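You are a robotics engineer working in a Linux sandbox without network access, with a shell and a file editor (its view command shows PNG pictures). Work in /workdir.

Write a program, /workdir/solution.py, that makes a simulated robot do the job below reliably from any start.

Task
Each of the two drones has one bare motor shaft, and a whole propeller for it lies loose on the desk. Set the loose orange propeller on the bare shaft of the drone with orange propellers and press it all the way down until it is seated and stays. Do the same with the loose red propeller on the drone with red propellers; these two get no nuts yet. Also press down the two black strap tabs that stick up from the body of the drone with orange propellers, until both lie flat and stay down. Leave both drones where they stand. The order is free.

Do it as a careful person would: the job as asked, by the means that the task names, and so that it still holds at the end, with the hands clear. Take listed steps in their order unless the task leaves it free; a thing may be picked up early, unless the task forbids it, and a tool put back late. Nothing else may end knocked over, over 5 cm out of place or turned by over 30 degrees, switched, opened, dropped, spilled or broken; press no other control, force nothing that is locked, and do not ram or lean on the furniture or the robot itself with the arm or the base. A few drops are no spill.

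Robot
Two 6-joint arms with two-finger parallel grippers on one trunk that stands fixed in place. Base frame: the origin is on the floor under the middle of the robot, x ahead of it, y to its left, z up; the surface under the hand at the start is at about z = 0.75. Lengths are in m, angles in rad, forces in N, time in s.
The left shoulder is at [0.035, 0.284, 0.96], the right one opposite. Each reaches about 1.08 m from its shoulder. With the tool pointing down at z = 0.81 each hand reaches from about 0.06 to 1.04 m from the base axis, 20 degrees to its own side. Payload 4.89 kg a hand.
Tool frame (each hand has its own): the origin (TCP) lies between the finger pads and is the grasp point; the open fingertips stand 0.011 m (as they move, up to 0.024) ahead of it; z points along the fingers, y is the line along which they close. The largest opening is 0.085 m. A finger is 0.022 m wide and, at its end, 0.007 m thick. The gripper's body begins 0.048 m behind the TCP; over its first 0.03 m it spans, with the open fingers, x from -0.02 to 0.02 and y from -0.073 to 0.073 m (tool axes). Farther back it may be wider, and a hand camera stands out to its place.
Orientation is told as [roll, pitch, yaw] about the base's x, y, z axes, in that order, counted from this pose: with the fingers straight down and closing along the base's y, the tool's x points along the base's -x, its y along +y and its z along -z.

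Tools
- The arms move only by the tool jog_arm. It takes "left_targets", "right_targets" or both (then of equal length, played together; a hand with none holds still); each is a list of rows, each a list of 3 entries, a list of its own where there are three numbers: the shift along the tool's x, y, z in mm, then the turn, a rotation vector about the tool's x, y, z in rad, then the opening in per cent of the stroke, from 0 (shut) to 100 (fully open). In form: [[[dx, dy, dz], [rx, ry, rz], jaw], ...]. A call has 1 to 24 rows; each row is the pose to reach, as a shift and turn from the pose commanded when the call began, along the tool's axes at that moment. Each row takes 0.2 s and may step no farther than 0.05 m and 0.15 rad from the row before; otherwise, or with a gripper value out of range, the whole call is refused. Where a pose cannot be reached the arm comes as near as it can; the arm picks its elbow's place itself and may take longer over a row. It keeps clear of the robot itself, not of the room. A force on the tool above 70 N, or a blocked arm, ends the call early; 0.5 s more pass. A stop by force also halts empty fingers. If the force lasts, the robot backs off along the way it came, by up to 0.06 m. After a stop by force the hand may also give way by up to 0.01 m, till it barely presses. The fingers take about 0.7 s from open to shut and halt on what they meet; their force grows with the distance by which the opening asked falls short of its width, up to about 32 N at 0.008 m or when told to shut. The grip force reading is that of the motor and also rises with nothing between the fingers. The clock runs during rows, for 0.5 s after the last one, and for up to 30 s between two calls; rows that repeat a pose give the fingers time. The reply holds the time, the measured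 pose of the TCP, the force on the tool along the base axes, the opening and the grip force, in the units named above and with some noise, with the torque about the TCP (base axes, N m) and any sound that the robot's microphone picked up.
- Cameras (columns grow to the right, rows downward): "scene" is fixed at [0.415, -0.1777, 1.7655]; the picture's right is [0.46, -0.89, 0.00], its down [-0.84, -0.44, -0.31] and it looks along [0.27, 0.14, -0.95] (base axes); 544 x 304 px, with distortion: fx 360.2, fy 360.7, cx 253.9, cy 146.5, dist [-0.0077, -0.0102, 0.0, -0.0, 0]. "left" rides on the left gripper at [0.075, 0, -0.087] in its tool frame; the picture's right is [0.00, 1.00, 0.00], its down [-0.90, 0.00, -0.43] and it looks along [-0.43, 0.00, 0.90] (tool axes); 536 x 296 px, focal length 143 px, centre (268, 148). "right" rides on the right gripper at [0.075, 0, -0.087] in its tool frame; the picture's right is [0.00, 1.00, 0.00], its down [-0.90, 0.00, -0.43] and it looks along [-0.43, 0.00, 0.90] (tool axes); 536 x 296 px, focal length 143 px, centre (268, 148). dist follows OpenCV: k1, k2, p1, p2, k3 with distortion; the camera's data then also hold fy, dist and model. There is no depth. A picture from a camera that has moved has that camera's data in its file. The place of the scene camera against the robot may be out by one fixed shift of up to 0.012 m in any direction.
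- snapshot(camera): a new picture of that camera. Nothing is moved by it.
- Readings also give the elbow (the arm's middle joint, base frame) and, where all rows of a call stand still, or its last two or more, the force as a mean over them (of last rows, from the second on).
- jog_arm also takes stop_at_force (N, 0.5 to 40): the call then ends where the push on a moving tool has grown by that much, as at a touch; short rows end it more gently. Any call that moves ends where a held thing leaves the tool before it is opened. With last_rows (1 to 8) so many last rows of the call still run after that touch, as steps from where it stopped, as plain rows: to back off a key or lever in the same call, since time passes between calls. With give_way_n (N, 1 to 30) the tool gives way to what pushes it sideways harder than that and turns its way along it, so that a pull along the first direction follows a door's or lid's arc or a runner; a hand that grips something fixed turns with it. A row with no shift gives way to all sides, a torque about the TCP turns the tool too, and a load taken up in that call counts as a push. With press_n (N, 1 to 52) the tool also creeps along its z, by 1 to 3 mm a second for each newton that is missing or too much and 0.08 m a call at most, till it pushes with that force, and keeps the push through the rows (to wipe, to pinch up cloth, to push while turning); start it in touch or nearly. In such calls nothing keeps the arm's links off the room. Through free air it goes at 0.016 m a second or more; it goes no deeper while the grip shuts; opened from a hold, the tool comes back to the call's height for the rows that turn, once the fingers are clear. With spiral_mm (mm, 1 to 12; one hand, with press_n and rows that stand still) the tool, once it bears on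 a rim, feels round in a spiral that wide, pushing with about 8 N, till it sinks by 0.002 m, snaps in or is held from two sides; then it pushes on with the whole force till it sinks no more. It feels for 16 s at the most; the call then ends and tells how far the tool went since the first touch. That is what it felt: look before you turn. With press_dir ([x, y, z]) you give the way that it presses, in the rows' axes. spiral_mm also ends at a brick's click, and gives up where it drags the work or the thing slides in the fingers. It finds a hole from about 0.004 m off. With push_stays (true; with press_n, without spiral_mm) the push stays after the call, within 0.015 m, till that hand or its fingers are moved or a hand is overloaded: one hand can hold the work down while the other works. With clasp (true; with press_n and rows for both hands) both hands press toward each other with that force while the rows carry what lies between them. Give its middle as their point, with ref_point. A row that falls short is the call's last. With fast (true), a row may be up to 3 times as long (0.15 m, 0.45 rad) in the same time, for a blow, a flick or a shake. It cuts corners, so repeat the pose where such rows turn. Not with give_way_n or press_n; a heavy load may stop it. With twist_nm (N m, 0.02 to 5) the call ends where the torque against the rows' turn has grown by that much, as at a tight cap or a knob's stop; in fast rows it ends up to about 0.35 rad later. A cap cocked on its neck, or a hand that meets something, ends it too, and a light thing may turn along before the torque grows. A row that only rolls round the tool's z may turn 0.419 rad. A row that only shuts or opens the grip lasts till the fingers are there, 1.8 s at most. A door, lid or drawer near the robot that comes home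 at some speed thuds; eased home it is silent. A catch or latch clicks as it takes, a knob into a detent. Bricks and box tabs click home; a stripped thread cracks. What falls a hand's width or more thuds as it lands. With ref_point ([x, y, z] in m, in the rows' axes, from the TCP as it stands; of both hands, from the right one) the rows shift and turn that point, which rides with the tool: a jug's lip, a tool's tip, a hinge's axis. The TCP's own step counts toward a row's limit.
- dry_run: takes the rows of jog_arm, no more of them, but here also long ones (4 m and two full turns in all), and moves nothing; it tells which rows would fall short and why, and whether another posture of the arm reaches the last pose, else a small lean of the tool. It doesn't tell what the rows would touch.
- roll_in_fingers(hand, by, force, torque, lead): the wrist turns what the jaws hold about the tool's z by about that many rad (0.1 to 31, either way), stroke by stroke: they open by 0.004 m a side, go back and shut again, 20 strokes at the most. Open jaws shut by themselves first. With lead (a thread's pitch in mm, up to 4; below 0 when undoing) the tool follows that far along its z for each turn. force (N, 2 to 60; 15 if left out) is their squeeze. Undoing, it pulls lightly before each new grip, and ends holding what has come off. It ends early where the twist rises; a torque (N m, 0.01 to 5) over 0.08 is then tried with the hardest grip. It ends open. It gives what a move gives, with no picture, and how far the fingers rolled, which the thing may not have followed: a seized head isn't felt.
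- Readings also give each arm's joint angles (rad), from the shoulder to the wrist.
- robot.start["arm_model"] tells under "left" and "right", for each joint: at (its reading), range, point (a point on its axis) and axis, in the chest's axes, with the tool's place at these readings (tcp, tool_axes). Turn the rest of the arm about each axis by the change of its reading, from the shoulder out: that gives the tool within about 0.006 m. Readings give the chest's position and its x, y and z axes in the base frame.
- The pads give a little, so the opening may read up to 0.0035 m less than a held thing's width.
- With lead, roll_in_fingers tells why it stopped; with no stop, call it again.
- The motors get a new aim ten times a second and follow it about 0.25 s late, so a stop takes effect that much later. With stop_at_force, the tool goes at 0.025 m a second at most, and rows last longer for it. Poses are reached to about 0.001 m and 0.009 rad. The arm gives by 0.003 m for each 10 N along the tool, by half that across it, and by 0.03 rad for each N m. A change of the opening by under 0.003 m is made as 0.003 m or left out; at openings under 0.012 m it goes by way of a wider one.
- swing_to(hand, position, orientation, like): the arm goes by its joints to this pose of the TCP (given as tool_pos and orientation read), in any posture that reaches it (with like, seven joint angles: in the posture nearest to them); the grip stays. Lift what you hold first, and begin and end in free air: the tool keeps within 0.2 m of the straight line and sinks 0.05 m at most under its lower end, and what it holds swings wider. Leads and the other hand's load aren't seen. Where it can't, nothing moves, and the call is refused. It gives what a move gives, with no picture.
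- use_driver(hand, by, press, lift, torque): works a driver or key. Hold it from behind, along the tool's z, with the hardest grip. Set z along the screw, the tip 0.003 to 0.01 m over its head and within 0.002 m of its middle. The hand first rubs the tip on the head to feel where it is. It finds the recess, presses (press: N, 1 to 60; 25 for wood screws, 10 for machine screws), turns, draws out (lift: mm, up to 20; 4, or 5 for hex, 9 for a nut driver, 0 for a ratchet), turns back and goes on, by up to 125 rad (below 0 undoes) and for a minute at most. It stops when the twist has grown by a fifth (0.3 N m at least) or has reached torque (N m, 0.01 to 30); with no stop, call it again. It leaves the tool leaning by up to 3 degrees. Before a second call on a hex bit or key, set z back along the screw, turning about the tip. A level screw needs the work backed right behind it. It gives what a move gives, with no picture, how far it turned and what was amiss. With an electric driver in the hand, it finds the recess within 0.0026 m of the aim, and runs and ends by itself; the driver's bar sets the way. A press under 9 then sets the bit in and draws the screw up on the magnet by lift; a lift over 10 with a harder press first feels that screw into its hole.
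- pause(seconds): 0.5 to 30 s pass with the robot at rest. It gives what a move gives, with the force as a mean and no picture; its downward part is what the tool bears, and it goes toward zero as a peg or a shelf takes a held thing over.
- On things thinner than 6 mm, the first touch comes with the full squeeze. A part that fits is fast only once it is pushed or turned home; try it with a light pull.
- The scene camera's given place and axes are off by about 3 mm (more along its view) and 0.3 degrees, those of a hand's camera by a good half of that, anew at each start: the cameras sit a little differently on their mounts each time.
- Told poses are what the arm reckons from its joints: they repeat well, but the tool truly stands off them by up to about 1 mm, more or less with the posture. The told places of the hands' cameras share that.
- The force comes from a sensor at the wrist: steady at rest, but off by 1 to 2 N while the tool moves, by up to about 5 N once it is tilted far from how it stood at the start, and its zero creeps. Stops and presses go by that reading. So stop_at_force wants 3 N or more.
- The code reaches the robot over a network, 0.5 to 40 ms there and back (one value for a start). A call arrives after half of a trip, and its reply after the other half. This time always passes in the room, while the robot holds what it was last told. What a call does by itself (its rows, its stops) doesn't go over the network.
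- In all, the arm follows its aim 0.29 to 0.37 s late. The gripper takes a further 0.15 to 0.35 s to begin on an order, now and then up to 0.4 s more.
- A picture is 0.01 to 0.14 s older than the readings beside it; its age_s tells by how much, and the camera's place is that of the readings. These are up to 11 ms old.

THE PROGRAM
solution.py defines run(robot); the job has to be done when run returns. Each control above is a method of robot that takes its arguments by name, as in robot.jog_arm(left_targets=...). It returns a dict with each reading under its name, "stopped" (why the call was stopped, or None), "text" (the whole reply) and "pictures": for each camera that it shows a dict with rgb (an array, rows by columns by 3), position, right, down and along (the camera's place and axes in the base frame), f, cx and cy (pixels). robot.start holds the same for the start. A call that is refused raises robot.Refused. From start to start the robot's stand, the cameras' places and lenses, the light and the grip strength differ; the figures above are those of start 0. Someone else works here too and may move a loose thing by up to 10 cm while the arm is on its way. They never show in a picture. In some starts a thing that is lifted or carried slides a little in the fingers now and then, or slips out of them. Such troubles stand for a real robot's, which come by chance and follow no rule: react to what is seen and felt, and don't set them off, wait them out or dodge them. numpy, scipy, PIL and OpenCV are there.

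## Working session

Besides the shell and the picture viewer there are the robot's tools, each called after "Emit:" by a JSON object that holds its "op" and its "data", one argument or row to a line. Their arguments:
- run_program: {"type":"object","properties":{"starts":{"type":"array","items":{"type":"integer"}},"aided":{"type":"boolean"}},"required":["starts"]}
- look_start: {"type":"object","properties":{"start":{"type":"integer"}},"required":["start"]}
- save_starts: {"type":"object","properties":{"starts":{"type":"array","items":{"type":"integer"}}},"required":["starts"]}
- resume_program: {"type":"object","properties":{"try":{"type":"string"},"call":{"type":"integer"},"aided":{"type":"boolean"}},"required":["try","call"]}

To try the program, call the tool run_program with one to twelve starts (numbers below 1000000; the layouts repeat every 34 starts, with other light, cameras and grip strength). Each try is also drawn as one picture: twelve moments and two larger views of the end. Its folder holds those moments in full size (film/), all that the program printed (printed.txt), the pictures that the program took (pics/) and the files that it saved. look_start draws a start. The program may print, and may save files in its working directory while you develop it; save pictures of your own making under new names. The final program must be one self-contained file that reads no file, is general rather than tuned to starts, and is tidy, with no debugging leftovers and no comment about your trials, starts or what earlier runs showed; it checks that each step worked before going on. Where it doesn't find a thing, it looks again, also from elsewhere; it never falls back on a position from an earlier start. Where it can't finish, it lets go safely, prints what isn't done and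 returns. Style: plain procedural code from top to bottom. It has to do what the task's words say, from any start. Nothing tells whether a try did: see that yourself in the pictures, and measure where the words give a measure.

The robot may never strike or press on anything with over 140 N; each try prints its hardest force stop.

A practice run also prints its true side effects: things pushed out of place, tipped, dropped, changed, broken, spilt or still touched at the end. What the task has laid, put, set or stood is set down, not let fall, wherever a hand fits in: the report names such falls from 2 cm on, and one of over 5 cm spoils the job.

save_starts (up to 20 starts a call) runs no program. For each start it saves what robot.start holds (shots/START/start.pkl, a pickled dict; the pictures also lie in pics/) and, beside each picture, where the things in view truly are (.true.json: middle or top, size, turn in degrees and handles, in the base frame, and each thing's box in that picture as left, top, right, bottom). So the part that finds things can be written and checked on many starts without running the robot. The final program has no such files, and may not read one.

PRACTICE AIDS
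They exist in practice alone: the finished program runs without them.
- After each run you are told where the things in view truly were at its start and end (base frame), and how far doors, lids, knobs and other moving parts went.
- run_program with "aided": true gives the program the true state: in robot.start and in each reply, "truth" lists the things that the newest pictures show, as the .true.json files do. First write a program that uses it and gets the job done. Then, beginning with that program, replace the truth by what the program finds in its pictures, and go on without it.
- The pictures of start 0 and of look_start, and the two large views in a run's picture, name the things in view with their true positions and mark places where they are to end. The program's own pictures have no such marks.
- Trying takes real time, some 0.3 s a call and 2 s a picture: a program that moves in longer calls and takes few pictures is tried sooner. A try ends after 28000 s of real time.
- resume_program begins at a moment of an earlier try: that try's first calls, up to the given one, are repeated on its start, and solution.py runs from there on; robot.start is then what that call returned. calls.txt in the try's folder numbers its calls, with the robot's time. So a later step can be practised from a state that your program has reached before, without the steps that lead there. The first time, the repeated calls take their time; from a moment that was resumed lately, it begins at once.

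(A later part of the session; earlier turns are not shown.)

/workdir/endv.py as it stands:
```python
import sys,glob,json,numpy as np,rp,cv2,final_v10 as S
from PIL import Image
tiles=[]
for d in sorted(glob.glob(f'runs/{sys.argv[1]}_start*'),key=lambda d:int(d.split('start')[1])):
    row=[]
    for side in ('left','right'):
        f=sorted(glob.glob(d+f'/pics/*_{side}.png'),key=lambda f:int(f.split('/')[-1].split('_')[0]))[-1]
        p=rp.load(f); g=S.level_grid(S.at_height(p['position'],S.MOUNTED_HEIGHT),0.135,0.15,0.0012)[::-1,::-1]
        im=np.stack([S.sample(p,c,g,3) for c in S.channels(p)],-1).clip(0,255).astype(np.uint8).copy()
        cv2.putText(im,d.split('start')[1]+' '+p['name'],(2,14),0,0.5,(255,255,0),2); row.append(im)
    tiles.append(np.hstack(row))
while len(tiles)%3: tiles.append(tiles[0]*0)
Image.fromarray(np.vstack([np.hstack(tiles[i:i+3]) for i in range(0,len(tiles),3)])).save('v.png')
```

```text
truly, at the start (base frame, m): amber drone nose port motor middle [0.745, -0.205, 0.776], turned to -0.0 degrees (shut 0.0, open 360.0); red drone nose starboard motor middle [0.765, 0.209, 0.776], turned to 0.0 degrees (shut 0.0, open 360.0); amber drone nose strap tab middle [0.839, -0.075, 0.808], turned to 70.0 degrees (shut 0.0, open 70.0); amber drone tail strap tab middle [0.864, -0.201, 0.817], turned to 70.0 degrees (shut 0.0, open 70.0); red nose port propeller middle [0.74, 0.019, 0.786], turned -89.0 degrees; red drone nose strap tab middle [0.827, 0.147, 0.796], turned to -0.0 degrees (shut 0.0, open 70.0); red drone nose port motor middle [0.736, 0.031, 0.775], turned to 0.3 degrees (shut 0.0, open 360.0); red drone nose battery strap middle [0.822, 0.122, 0.79], slid to -0.0 (shut -0.003, open 0.003); red-propeller drone middle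 [0.817, 0.109, 0.777], turned -99.0 degrees; amber nose starboard propeller middle [0.777, -0.012, 0.788], turned -90.0 degrees; red drone tail strap tab middle [0.857, 0.065, 0.797], turned to -0.0 degrees (shut 0.0, open 70.0); red drone tail battery strap middle [0.861, 0.09, 0.792], slid to -0.0 (shut -0.003, open 0.003); amber drone nose starboard motor middle [0.773, -0.024, 0.776], turned to -0.1 degrees (shut 0.0, open 360.0); red tail starboard propeller middle [0.894, 0.199, 0.786], turned -90.0 degrees; amber nose port propeller middle [0.75, -0.396, 0.757], turned -90.0 degrees; red drone power socket middle [0.915, 0.099, 0.807], turned to 8.0 degrees (shut -15.0, open 45.0)
truly, at the end (base frame, m): amber drone nose port motor middle [0.746, -0.206, 0.774], turned to -1.1 degrees (shut 0.0, open 360.0); red drone nose starboard motor middle [0.766, 0.21, 0.776], turned to 2.4 degrees (shut 0.0, open 360.0); amber drone nose strap tab middle [0.833, -0.105, 0.811], turned to -0.0 degrees (shut 0.0, open 70.0); amber drone tail strap tab middle [0.869, -0.166, 0.812], turned to -0.0 degrees (shut 0.0, open 70.0); drone video goggles middle [0.793, -0.592, 0.801], turned -20.0 degrees; amber nose port propeller middle [0.743, -0.221, 0.786], turned -101.0 degrees; red nose starboard propeller middle [0.766, 0.198, 0.786], turned -54.0 degrees; padded pouch middle [0.92, -0.377, 0.77]; propeller nut middle [0.879, -0.225, 0.798], turned -89.0 degrees; amber tail port propeller middle [0.87, -0.219, 0.79], turned -89.0 degrees; tied strap bundle middle [0.881, 0.247, 0.77], turned -88.0 degrees
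truly, parts that move: amber drone nose port motor turns from 0 (shut) to 360 (open) degrees: -0 at the start, -1.3 to -0 on the way, -1.1 at the end; red drone nose starboard motor turns from 0 (shut) to 360 (open) degrees: 0 at the start, 0 to 2.4 on the way, 2.4 at the end; amber drone nose strap tab turns from 0 (shut) to 70 (open) degrees: 70 at the start, -0 to 70 on the way, -0 at the end; amber drone tail strap tab turns from 0 (shut) to 70 (open) degrees: 70 at the start, -0 to 70 on the way, -0 at the end; red drone nose strap tab turns from 0 (shut) to 70 (open) degrees: -0 at the start, -0 to -0 on the way, -0 at the end; red drone nose port motor turns from 0 (shut) to 360 (open) degrees: 0.3 at the start, 0.3 to 0.3 on the way, 0.3 at the end; red drone nose battery strap slides from -3 (shut) to 3 (open) mm: -0 at the start, -0 to -0 on the way, -0 at the end; red drone tail strap tab turns from 0 (shut) to 70 (open) degrees: -0 at the start, -0 to -0 on the way, -0 at the end
Both propellers are seated and both tabs lie flat.

start 128: the program ran to its end; ended at 165 s after 100 calls; force stops 0; side effects: none; picture: runs/114_start128/film.png
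truly, at the start (base frame, m): amber drone nose port motor middle [0.695, -0.205, 0.776], turned to -0.0 degrees (shut 0.0, open 360.0); red drone nose starboard motor middle [0.715, 0.209, 0.776], turned to 0.0 degrees (shut 0.0, open 360.0); amber drone nose strap tab middle [0.789, -0.075, 0.808], turned to 70.0 degrees (shut 0.0, open 70.0); amber drone tail strap tab middle [0.814, -0.201, 0.817], turned to 70.0 degrees (shut 0.0, open 70.0); amber nose port propeller middle [0.7, -0.396, 0.757], turned -90.0 degrees; amber tail port propeller middle [0.818, -0.221, 0.788], turned -90.0 degrees; amber drone nose battery strap middle [0.781, -0.13, 0.797], slid to -0.0 (shut -0.003, open 0.003); amber drone tail port motor middle [0.827, -0.228, 0.776], turned to -0.0 degrees (shut 0.0, open 360.0); amber drone tail battery strap middle [0.823, -0.146, 0.797], slid to -0.0 (shut -0.003, open 0.003); amber-propeller drone middle [0.775, -0.126, 0.777], turned -99.0 degrees; amber drone power socket middle [0.871, -0.149, 0.805], turned to 32.0 degrees (shut -15.0, open 45.0); padded pouch middle [0.87, -0.377, 0.77]; amber drone power wires middle [0.86, -0.141, 0.787], turned to -0.0 degrees (shut -10.0, open 10.0); desk pad middle [0.775, -0.097, 0.751], turned -89.0 degrees; red nose port propeller middle [0.69, 0.019, 0.786], turned -89.0 degrees; amber nose starboard propeller middle [0.727, -0.012, 0.788], turned -90.0 degrees
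truly, at the end (base frame, m): amber drone nose port motor middle [0.698, -0.207, 0.776], turned to -3.2 degrees (shut 0.0, open 360.0); red drone nose starboard motor middle [0.718, 0.209, 0.776], turned to 1.0 degrees (shut 0.0, open 360.0); amber drone nose strap tab middle [0.784, -0.105, 0.81], turned to -0.0 degrees (shut 0.0, open 70.0); amber drone tail strap tab middle [0.822, -0.166, 0.81], turned to -0.0 degrees (shut 0.0, open 70.0); drone video goggles middle [0.743, -0.592, 0.801], turned -20.0 degrees; amber nose port propeller middle [0.695, -0.223, 0.788], turned -100.0 degrees; red nose starboard propeller middle [0.718, 0.198, 0.786], turned -52.0 degrees; padded pouch middle [0.87, -0.377, 0.77]; propeller nut middle [0.832, -0.225, 0.795], turned -88.0 degrees; amber tail port propeller middle [0.822, -0.218, 0.788], turned -88.0 degrees; yellow battery black lead middle [0.893, 0.498, 0.758]; tied strap bundle middle [0.831, 0.247, 0.77], turned -88.0 degrees; yellow battery red lead middle [0.901, 0.499, 0.762]; amber drone tail port motor middle [0.832, -0.225, 0.776], turned to -0.0 degrees (shut 0.0, open 360.0); yellow battery plug middle [0.899, 0.424, 0.754], turned -180.0 degrees; red drone nose strap tab middle [0.777, 0.146, 0.796], turned to -0.0 degrees (shut 0.0, open 70.0)
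truly, parts that move: amber drone nose port motor turns from 0 (shut) to 360 (open) degrees: -0 at the start, -3.2 to -0 on the way, -3.2 at the end; red drone nose starboard motor turns from 0 (shut) to 360 (open) degrees: 0 at the start, -4.3 to 1 on the way, 1 at the end; amber drone nose strap tab turns from 0 (shut) to 70 (open) degrees: 70 at the start, -0 to 70 on the way, -0 at the end; amber drone tail strap tab turns from 0 (shut) to 70 (open) degrees: 70 at the start, -0 to 70 on the way, -0 at the end; amber drone nose battery strap slides from -3 (shut) to 3 (open) mm: -0 at the start, -0 to 0.3 on the way, 0.3 at the end; amber drone tail port motor turns from 0 (shut) to 360 (open) degrees: -0 at the start, -0 to -0 on the way, -0 at the end; amber drone tail battery strap slides from -3 (shut) to 3 (open) mm: -0 at the start, -0 to 0.5 on the way, 0.5 at the end; amber drone power socket turns from -15 (shut) to 45 (open) degrees: 32 at the start, 32 to 32 on the way, 32 at the end
Both propellers are seated and both tabs lie flat.

start 129: the program ran to its end; ended at 174 s after 106 calls; force stops 0; side effects: none; picture: runs/114_start129/film.png
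truly, at the start (base frame, m): amber drone nose port motor middle [0.745, -0.205, 0.776], turned to -0.0 degrees (shut 0.0, open 360.0); red drone nose starboard motor middle [0.765, 0.209, 0.776], turned to 0.0 degrees (shut 0.0, open 360.0); amber drone nose strap tab middle [0.839, -0.075, 0.808], turned to 70.0 degrees (shut 0.0, open 70.0); amber drone tail strap tab middle [0.864, -0.201, 0.817], turned to 70.0 degrees (shut 0.0, open 70.0); red nose port propeller middle [0.74, 0.019, 0.786], turned -89.0 degrees; red drone nose strap tab middle [0.827, 0.147, 0.796], turned to -0.0 degrees (shut 0.0, open 70.0); red drone nose battery strap middle [0.822, 0.122, 0.79], slid to -0.0 (shut -0.003, open 0.003); red drone nose port motor middle [0.736, 0.031, 0.775], turned to 0.3 degrees (shut 0.0, open 360.0); amber nose port propeller middle [0.75, -0.396, 0.757], turned -90.0 degrees; red-propeller drone middle [0.817, 0.109, 0.777], turned -99.0 degrees; red drone tail battery strap middle [0.861, 0.09, 0.792], slid to -0.0 (shut -0.003, open 0.003); red drone tail strap tab middle [0.857, 0.065, 0.797], turned to -0.0 degrees (shut 0.0, open 70.0); amber nose starboard propeller middle [0.777, -0.012, 0.788], turned -90.0 degrees; red nose starboard propeller middle [0.763, 0.371, 0.754], turned -90.0 degrees; amber drone nose starboard motor middle [0.773, -0.024, 0.776], turned to -0.1 degrees (shut 0.0, open 360.0); red tail starboard propeller middle [0.894, 0.199, 0.786], turned -90.0 degrees
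truly, at the end (base frame, m): amber drone nose port motor middle [0.747, -0.206, 0.774], turned to -0.3 degrees (shut 0.0, open 360.0); red drone nose starboard motor middle [0.767, 0.21, 0.776], turned to 2.2 degrees (shut 0.0, open 360.0); amber drone nose strap tab middle [0.833, -0.106, 0.811], turned to -0.0 degrees (shut 0.0, open 70.0); amber drone tail strap tab middle [0.869, -0.166, 0.812], turned to -0.0 degrees (shut 0.0, open 70.0); drone video goggles middle [0.793, -0.592, 0.801], turned -20.0 degrees; amber nose port propeller middle [0.742, -0.222, 0.786], turned -103.0 degrees; red nose starboard propeller middle [0.766, 0.198, 0.786], turned -54.0 degrees; padded pouch middle [0.92, -0.377, 0.77]; propeller nut middle [0.879, -0.226, 0.798], turned -88.0 degrees; amber tail port propeller middle [0.87, -0.219, 0.79], turned -88.0 degrees
truly, parts that move: amber drone nose port motor turns from 0 (shut) to 360 (open) degrees: -0 at the start, -0.5 to -0 on the way, -0.3 at the end; red drone nose starboard motor turns from 0 (shut) to 360 (open) degrees: 0 at the start, 0 to 2.2 on the way, 2.2 at the end; amber drone nose strap tab turns from 0 (shut) to 70 (open) degrees: 70 at the start, -0 to 70 on the way, -0 at the end; amber drone tail strap tab turns from 0 (shut) to 70 (open) degrees: 70 at the start, -0 to 70 on the way, -0 at the end; red drone nose strap tab turns from 0 (shut) to 70 (open) degrees: -0 at the start, -0 to -0 on the way, -0 at the end; red drone nose battery strap slides from -3 (shut) to 3 (open) mm: -0 at the start, -0 to -0 on the way, -0 at the end; red drone nose port motor turns from 0 (shut) to 360 (open) degrees: 0.3 at the start, 0.3 to 0.3 on the way, 0.3 at the end; red drone tail battery strap slides from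 -3 (shut) to 3 (open) mm: -0 at the start, -0 to -0 on the way, -0 at the end
Both propellers are seated and both tabs lie flat.

start 130: the program ran to its end; ended at 163 s after 99 calls; force stops 0; side effects: none; picture: runs/114_start130/film.png
truly, at the start (base frame, m): amber drone nose port motor middle [0.695, -0.205, 0.776], turned to -0.0 degrees (shut 0.0, open 360.0); red drone nose starboard motor middle [0.715, 0.209, 0.776], turned to 0.0 degrees (shut 0.0, open 360.0); amber drone nose strap tab middle [0.789, -0.075, 0.808], turned to 70.0 degrees (shut 0.0, open 70.0); amber drone tail strap tab middle [0.814, -0.201, 0.817], turned to 70.0 degrees (shut 0.0, open 70.0); red drone nose strap tab middle [0.777, 0.147, 0.796], turned to -0.0 degrees (shut 0.0, open 70.0); red drone nose battery strap middle [0.772, 0.122, 0.79], slid to -0.0 (shut -0.003, open 0.003); amber nose port propeller middle [0.7, -0.396, 0.757], turned -90.0 degrees; red nose starboard propeller middle [0.713, 0.371, 0.754], turned -90.0 degrees; red-propeller drone middle [0.767, 0.109, 0.777], turned -99.0 degrees; red nose port propeller middle [0.69, 0.019, 0.786], turned -89.0 degrees; amber tail port propeller middle [0.818, -0.221, 0.788], turned -90.0 degrees; red tail starboard propeller middle [0.844, 0.199, 0.786], turned -90.0 degrees; tied strap bundle middle [0.831, 0.247, 0.77], turned -88.0 degrees; amber drone nose battery strap middle [0.781, -0.13, 0.797], slid to -0.0 (shut -0.003, open 0.003); red drone nose port motor middle [0.686, 0.031, 0.775], turned to 0.3 degrees (shut 0.0, open 360.0); red drone tail battery strap middle [0.811, 0.09, 0.792], slid to -0.0 (shut -0.003, open 0.003)
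truly, at the end (base frame, m): amber drone nose port motor middle [0.696, -0.207, 0.774], turned to -0.4 degrees (shut 0.0, open 360.0); red drone nose starboard motor middle [0.716, 0.209, 0.776], turned to 0.4 degrees (shut 0.0, open 360.0); amber drone nose strap tab middle [0.783, -0.106, 0.811], turned to -0.0 degrees (shut 0.0, open 70.0); amber drone tail strap tab middle [0.819, -0.167, 0.812], turned to -0.0 degrees (shut 0.0, open 70.0); drone video goggles middle [0.743, -0.592, 0.801], turned -20.0 degrees; amber nose port propeller middle [0.692, -0.222, 0.786], turned -101.0 degrees; red nose starboard propeller middle [0.715, 0.198, 0.786], turned -55.0 degrees; padded pouch middle [0.87, -0.377, 0.77]; propeller nut middle [0.828, -0.226, 0.798], turned -89.0 degrees; amber tail port propeller middle [0.819, -0.22, 0.79], turned -89.0 degrees; tied strap bundle middle [0.831, 0.247, 0.77], turned -88.0 degrees; yellow battery black lead middle [0.893, 0.498, 0.758]; amber drone tail port motor middle [0.829, -0.226, 0.778], turned to -0.0 degrees (shut 0.0, open 360.0); yellow battery red lead middle [0.901, 0.499, 0.762]; yellow battery plug middle [0.899, 0.424, 0.754], turned -180.0 degrees; red drone nose strap tab middle [0.777, 0.147, 0.796], turned to -0.0 degrees (shut 0.0, open 70.0)
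truly, parts that move: amber drone nose port motor turns from 0 (shut) to 360 (open) degrees: -0 at the start, -0.4 to 1.6 on the way, -0.4 at the end; red drone nose starboard motor turns from 0 (shut) to 360 (open) degrees: 0 at the start, 0 to 0.4 on the way, 0.4 at the end; amber drone nose strap tab turns from 0 (shut) to 70 (open) degrees: 70 at the start, -0 to 70 on the way, -0 at the end; amber drone tail strap tab turns from 0 (shut) to 70 (open) degrees: 70 at the start, -0 to 70 on the way, -0 at the end; red drone nose strap tab turns from 0 (shut) to 70 (open) degrees: -0 at the start, -0 to -0 on the way, -0 at the end; red drone nose battery strap slides from -3 (shut) to 3 (open) mm: -0 at the start, -0 to -0 on the way, -0 at the end; amber drone nose battery strap slides from -3 (shut) to 3 (open) mm: -0 at the start, -0 to 0.6 on the way, 0.6 at the end; red drone nose port motor turns from 0 (shut) to 360 (open) degrees: 0.3 at the start, 0.3 to 0.3 on the way, 0.3 at the end
Both propellers are seated and both tabs lie flat.

start 131: the program ran to its end; ended at 166 s after 101 calls; force stops 0; side effects: none; picture: runs/114_start131/film.png
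truly, at the start (base frame, m): amber drone nose port motor middle [0.745, -0.205, 0.776], turned to -0.0 degrees (shut 0.0, open 360.0); red drone nose starboard motor middle [0.765, 0.209, 0.776], turned to 0.0 degrees (shut 0.0, open 360.0); amber drone nose strap tab middle [0.839, -0.075, 0.808], turned to 70.0 degrees (shut 0.0, open 70.0); amber drone tail strap tab middle [0.864, -0.201, 0.817], turned to 70.0 degrees (shut 0.0, open 70.0); amber nose port propeller middle [0.75, -0.396, 0.757], turned -90.0 degrees; red nose port propeller middle [0.74, 0.019, 0.786], turned -89.0 degrees; red drone nose port motor middle [0.736, 0.031, 0.775], turned to 0.3 degrees (shut 0.0, open 360.0); red drone nose strap tab middle [0.827, 0.147, 0.796], turned to -0.0 degrees (shut 0.0, open 70.0); red drone nose battery strap middle [0.822, 0.122, 0.79], slid to -0.0 (shut -0.003, open 0.003); red-propeller drone middle [0.817, 0.109, 0.777], turned -99.0 degrees; drone video goggles middle [0.793, -0.592, 0.801], turned -20.0 degrees; amber nose starboard propeller middle [0.777, -0.012, 0.788], turned -90.0 degrees; red drone tail strap tab middle [0.857, 0.065, 0.797], turned to -0.0 degrees (shut 0.0, open 70.0); red drone tail battery strap middle [0.861, 0.09, 0.792], slid to -0.0 (shut -0.003, open 0.003); amber drone nose starboard motor middle [0.773, -0.024, 0.776], turned to -0.1 degrees (shut 0.0, open 360.0); red tail starboard propeller middle [0.894, 0.199, 0.786], turned -90.0 degrees
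truly, at the end (base frame, m): amber drone nose port motor middle [0.746, -0.206, 0.774], turned to -3.6 degrees (shut 0.0, open 360.0); red drone nose starboard motor middle [0.767, 0.209, 0.776], turned to 0.4 degrees (shut 0.0, open 360.0); amber drone nose strap tab middle [0.832, -0.105, 0.811], turned to -0.0 degrees (shut 0.0, open 70.0); amber drone tail strap tab middle [0.869, -0.166, 0.812], turned to -0.0 degrees (shut 0.0, open 70.0); drone video goggles middle [0.793, -0.592, 0.801], turned -20.0 degrees; amber nose port propeller middle [0.744, -0.222, 0.786], turned -97.0 degrees; red nose starboard propeller middle [0.766, 0.198, 0.786], turned -54.0 degrees; padded pouch middle [0.92, -0.377, 0.77]; propeller nut middle [0.879, -0.225, 0.798], turned -88.0 degrees; amber tail port propeller middle [0.87, -0.219, 0.79], turned -88.0 degrees
truly, parts that move: amber drone nose port motor turns from 0 (shut) to 360 (open) degrees: -0 at the start, -4.7 to -0 on the way, -3.6 at the end; red drone nose starboard motor turns from 0 (shut) to 360 (open) degrees: 0 at the start, 0 to 0.6 on the way, 0.4 at the end; amber drone nose strap tab turns from 0 (shut) to 70 (open) degrees: 70 at the start, -0 to 70 on the way, -0 at the end; amber drone tail strap tab turns from 0 (shut) to 70 (open) degrees: 70 at the start, -0 to 70 on the way, -0 at the end; red drone nose port motor turns from 0 (shut) to 360 (open) degrees: 0.3 at the start, 0.3 to 0.3 on the way, 0.3 at the end; red drone nose strap tab turns from 0 (shut) to 70 (open) degrees: -0 at the start, -0 to -0 on the way, -0 at the end; red drone nose battery strap slides from -3 (shut) to 3 (open) mm: -0 at the start, -0 to -0 on the way, -0 at the end; red drone tail strap tab turns from 0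 (shut) to 70 (open) degrees: -0 at the start, -0 to -0 on the way, -0 at the end
Both propellers are seated and both tabs lie flat.

start 132: the program ran to its end; ended at 220 s after 137 calls; force stops 0; side effects: none; picture: runs/114_start132/film.png
truly, at the start (base frame, m): amber drone nose port motor middle [0.695, -0.205, 0.776], turned to -0.0 degrees (shut 0.0, open 360.0); red drone nose starboard motor middle [0.715, 0.209, 0.776], turned to 0.0 degrees (shut 0.0, open 360.0); amber drone nose strap tab middle [0.789, -0.075, 0.808], turned to 70.0 degrees (shut 0.0, open 70.0); amber drone tail strap tab middle [0.814, -0.201, 0.817], turned to 70.0 degrees (shut 0.0, open 70.0); amber nose port propeller middle [0.7, -0.396, 0.757], turned -90.0 degrees; red drone nose strap tab middle [0.777, 0.147, 0.796], turned to -0.0 degrees (shut 0.0, open 70.0); propeller nut middle [0.686, 0.03, 0.793], turned -89.0 degrees; red drone nose battery strap middle [0.772, 0.122, 0.79], slid to -0.0 (shut -0.003, open 0.003); red nose port propeller middle [0.69, 0.019, 0.786], turned -89.0 degrees; red drone nose port motor middle [0.686, 0.031, 0.775], turned to 0.3 degrees (shut 0.0, open 360.0); red-propeller drone middle [0.767, 0.109, 0.777], turned -99.0 degrees; propeller nut middle [0.827, -0.228, 0.795], turned -90.0 degrees; amber tail port propeller middle [0.818, -0.221, 0.788], turned -90.0 degrees; padded pouch middle [0.87, -0.377, 0.77]; amber drone tail port motor middle [0.827, -0.228, 0.776], turned to -0.0 degrees (shut 0.0, open 360.0); red drone tail battery strap middle [0.811, 0.09, 0.792], slid to -0.0 (shut -0.003, open 0.003)
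truly, at the end (base frame, m): amber drone nose port motor middle [0.698, -0.207, 0.776], turned to -5.1 degrees (shut 0.0, open 360.0); red drone nose starboard motor middle [0.721, 0.212, 0.776], turned to 10.4 degrees (shut 0.0, open 360.0); amber drone nose strap tab middle [0.784, -0.106, 0.81], turned to -0.0 degrees (shut 0.0, open 70.0); amber drone tail strap tab middle [0.821, -0.166, 0.81], turned to -0.0 degrees (shut 0.0, open 70.0); drone video goggles middle [0.743, -0.592, 0.801], turned -20.0 degrees; amber nose port propeller middle [0.694, -0.223, 0.788], turned -101.0 degrees; red nose starboard propeller middle [0.72, 0.201, 0.786], turned -53.0 degrees; padded pouch middle [0.87, -0.377, 0.77]; propeller nut middle [0.831, -0.225, 0.795], turned -88.0 degrees; amber tail port propeller middle [0.821, -0.218, 0.788], turned -88.0 degrees; yellow battery black lead middle [0.893, 0.498, 0.758]; tied strap bundle middle [0.831, 0.247, 0.77], turned -88.0 degrees; yellow battery red lead middle [0.901, 0.499, 0.762]; amber drone tail port motor middle [0.831, -0.225, 0.776], turned to -0.0 degrees (shut 0.0, open 360.0); yellow battery plug middle [0.899, 0.424, 0.754], turned -180.0 degrees; red drone nose strap tab middle [0.777, 0.146, 0.796], turned to -0.0 degrees (shut 0.0, open 70.0)
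truly, parts that move: amber drone nose port motor turns from 0 (shut) to 360 (open) degrees: -0 at the start, -5.1 to -0 on the way, -5.1 at the end; red drone nose starboard motor turns from 0 (shut) to 360 (open) degrees: 0 at the start, -1.6 to 10.4 on the way, 10.4 at the end; amber drone nose strap tab turns from 0 (shut) to 70 (open) degrees: 70 at the start, -0 to 70 on the way, -0 at the end; amber drone tail strap tab turns from 0 (shut) to 70 (open) degrees: 70 at the start, -0 to 70 on the way, -0 at the end; red drone nose strap tab turns from 0 (shut) to 70 (open) degrees: -0 at the start, -0 to -0 on the way, -0 at the end; red drone nose battery strap slides from -3 (shut) to 3 (open) mm: -0 at the start, -0 to -0 on the way, -0 at the end; red drone nose port motor turns from 0 (shut) to 360 (open) degrees: 0.3 at the start, 0.3 to 0.3 on the way, 0.3 at the end; amber drone tail port motor turns from 0 (shut) to 360 (open) degrees: -0 at the start, -0 to -0 on the way, -0 at the end
Both propellers are seated and both tabs lie flat.
```

```bash
cd /workdir && python endv.py 114 && cp v.png end114.png && for s in 121 122 123 124 125 126 127 128 129 130 131 132; do echo "== $s"; cat runs/114_start$s/printed.txt; done; ls runs/114_start123; cat sh2.py; cat sheet.py
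```

```text
== 121
Both propellers are seated and both tabs lie flat.
== 122
Both propellers are seated and both tabs lie flat.
== 123
Both propellers are seated and both tabs lie flat.
== 124
Both propellers are seated and both tabs lie flat.
== 125
Both propellers are seated and both tabs lie flat.
== 126
Both propellers are seated and both tabs lie flat.
== 127
Both propellers are seated and both tabs lie flat.
== 128
Both propellers are seated and both tabs lie flat.
== 129
Both propellers are seated and both tabs lie flat.
== 130
Both propellers are seated and both tabs lie flat.
== 131
Both propellers are seated and both tabs lie flat.
== 132
Both propellers are seated and both tabs lie flat.
calls.txt
film
film.png
pics
printed.txt
solution.py
import sys,glob,numpy as np,cv2
from PIL import Image
fs=[f for d in sys.argv[1:] for f in sorted(glob.glob(f'runs/{d}/pics/*.png'),key=lambda f:int(f.split('/')[-1].split('_')[0])) if '/000' not in f]
tiles=[]
for f in fs:
    im=cv2.resize(np.array(Image.open(f).convert('RGB'))[40:220,148:388],(160,120),interpolation=cv2.INTER_AREA)
    cv2.putText(im,f.split('start')[1].split('/')[0]+':'+f.split('/')[-1][:5],(2,11),0,0.38,(255,255,0),1); tiles.append(im)
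while len(tiles)%10: tiles.append(tiles[0]*0)
Image.fromarray(np.vstack([np.hstack(tiles[i:i+10]) for i in range(0,len(tiles),10)])).save('v.png')
import glob,os,sys
from PIL import Image,ImageDraw
def sheet(d,out,W=200,H=150,cols=8):
    fs=sorted(f for f in glob.glob(f'{d}/pics/*.png') if not os.path.basename(f).startswith('000'))
    rows=(len(fs)+cols-1)//cols
    sh=Image.new('RGB',(cols*W,rows*H))
    for i,f in enumerate(fs):
        im=Image.open(f).convert('RGB').crop((268-120,30,268+120,210)).resize((W,H))
        ImageDraw.Draw(im).text((2,2),os.path.basename(f)[:-4],fill=(255,255,0))
        sh.paste(im,((i%cols)*W,(i//cols)*H))
    sh.save(out)
for a in sys.argv[1:]:
    d=sorted(glob.glob(f'runs/*_start{a}'))[-1]
    sheet(d,f'sheet_{a}.png')
```

View /workdir/end114.png

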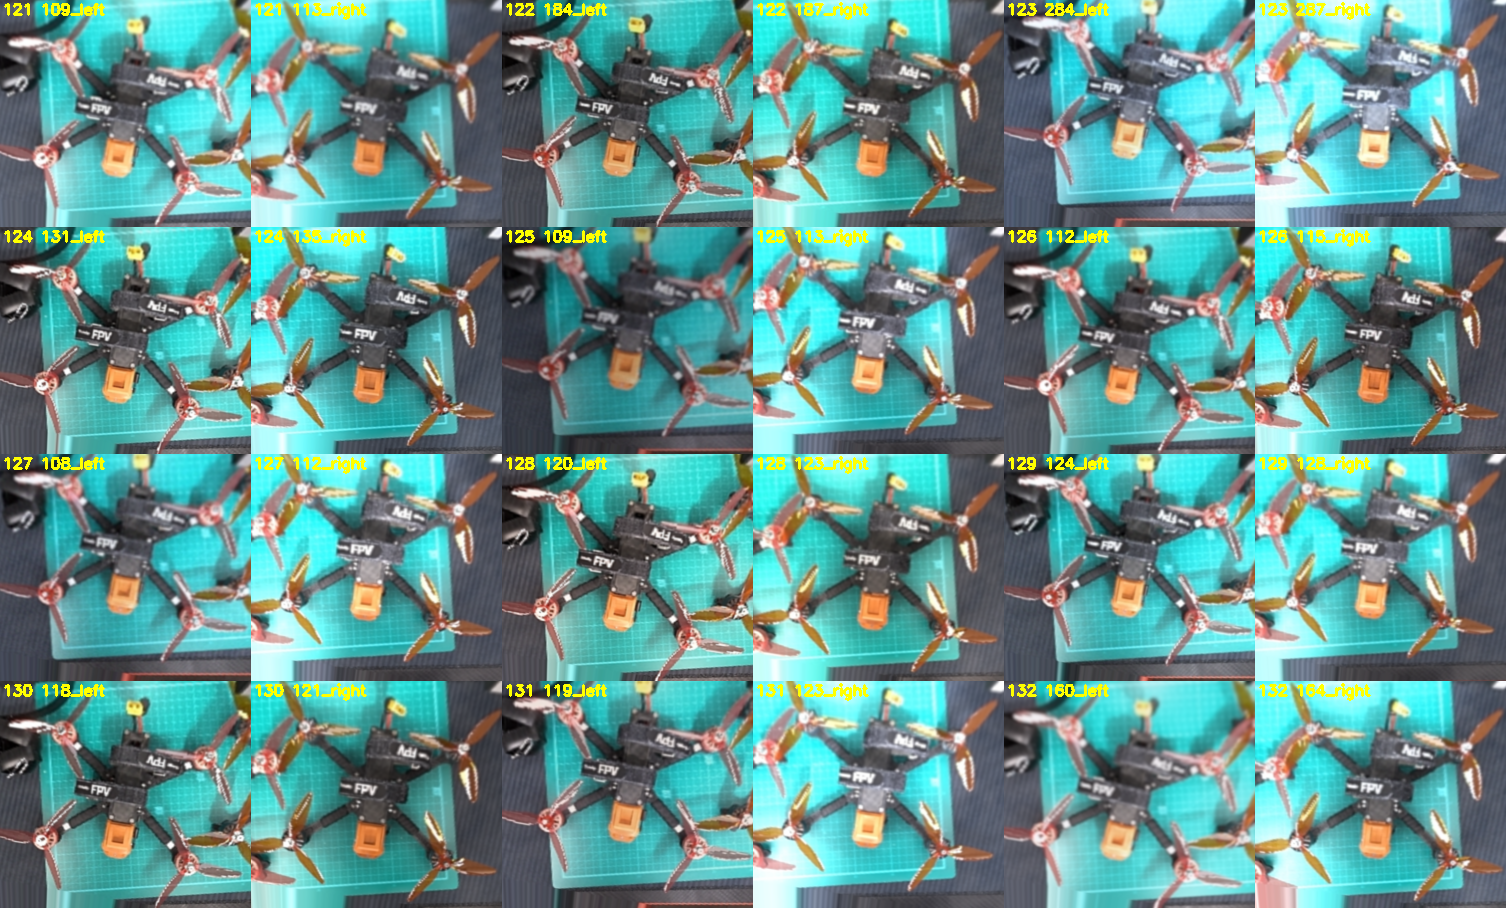

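```bash
cd /workdir && python sh2.py 114_start123 && cp v.png s123.png && python sh2.py 114_start122 && cp v.png s122.png && python sh2.py 114_start132 && cp v.png s132.png && python -c "
from PIL import Image
for n in ('s123','s122','s132'): print(Image.open(n+'.png').size)"; head -c 1500 runs/114_start123/calls.txt
```

```text
(1600, 960)
(1600, 480)
(1600, 360)
1 2.0 s jog_arm
2 4.3 s jog_arm
3 4.3 s snapshot
4 5.9 s jog_arm
5 5.9 s snapshot
6 9.2 s jog_arm
7 12.7 s jog_arm
8 12.7 s snapshot
9 16.1 s jog_arm
10 19.2 s jog_arm
11 19.2 s snapshot
12 21.1 s jog_arm
13 23.8 s jog_arm
14 28.0 s jog_arm
15 29.8 s jog_arm
16 31.4 s jog_arm
17 33.1 s jog_arm
18 35.8 s jog_arm
19 39.4 s jog_arm
20 41.5 s jog_arm
21 43.3 s jog_arm
22 44.5 s jog_arm
23 44.5 s snapshot
24 45.8 s jog_arm
25 45.8 s snapshot
26 47.4 s jog_arm
27 47.5 s snapshot
28 50.7 s jog_arm
29 51.9 s jog_arm
30 52.0 s snapshot
31 53.8 s jog_arm
32 55.7 s jog_arm
33 60.3 s jog_arm
34 60.3 s snapshot
35 63.1 s jog_arm
36 63.1 s snapshot
37 65.4 s jog_arm
38 67.4 s jog_arm
39 68.7 s jog_arm
40 68.7 s snapshot
41 70.1 s jog_arm
42 72.0 s jog_arm
43 73.0 s jog_arm
44 73.0 s snapshot
45 74.3 s jog_arm
46 75.9 s jog_arm
47 77.2 s jog_arm
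48 78.4 s jog_arm
49 78.4 s snapshot
50 79.7 s jog_arm
51 80.7 s jog_arm
52 81.7 s jog_arm
53 82.8 s jog_arm
54 86.0 s jog_arm
55 86.0 s snapshot
56 87.5 s jog_arm
57 89.9 s jog_arm
58 92.2 s jog_arm
59 93.8 s jog_arm
60 96.5 s jog_arm
61 96.5 s snapshot
62 99.8 s jog_arm
63 103.9 s jog_arm
64 103.9 s snapshot
65 105.6 s jog_arm
66 105.6 s snapshot
67 109.3 s jog_arm
68 110.5 s jog_arm
69 110.6 s snapshot
70 112.5 s jog_arm
71 114.5 s jog_arm
72 119.1 s jog_arm
73 119.1 s snapshot
74 122.2 s jog_arm
75 122.2 s snapshot
76 124.5 s jog_arm
77 126.5 s jog_arm
78 128.5 s jog_arm
79 128.6 s snapshot
80 130.2 s jog_arm
81 132.6 s jog_arm
82 134.8 s jog_ar
```

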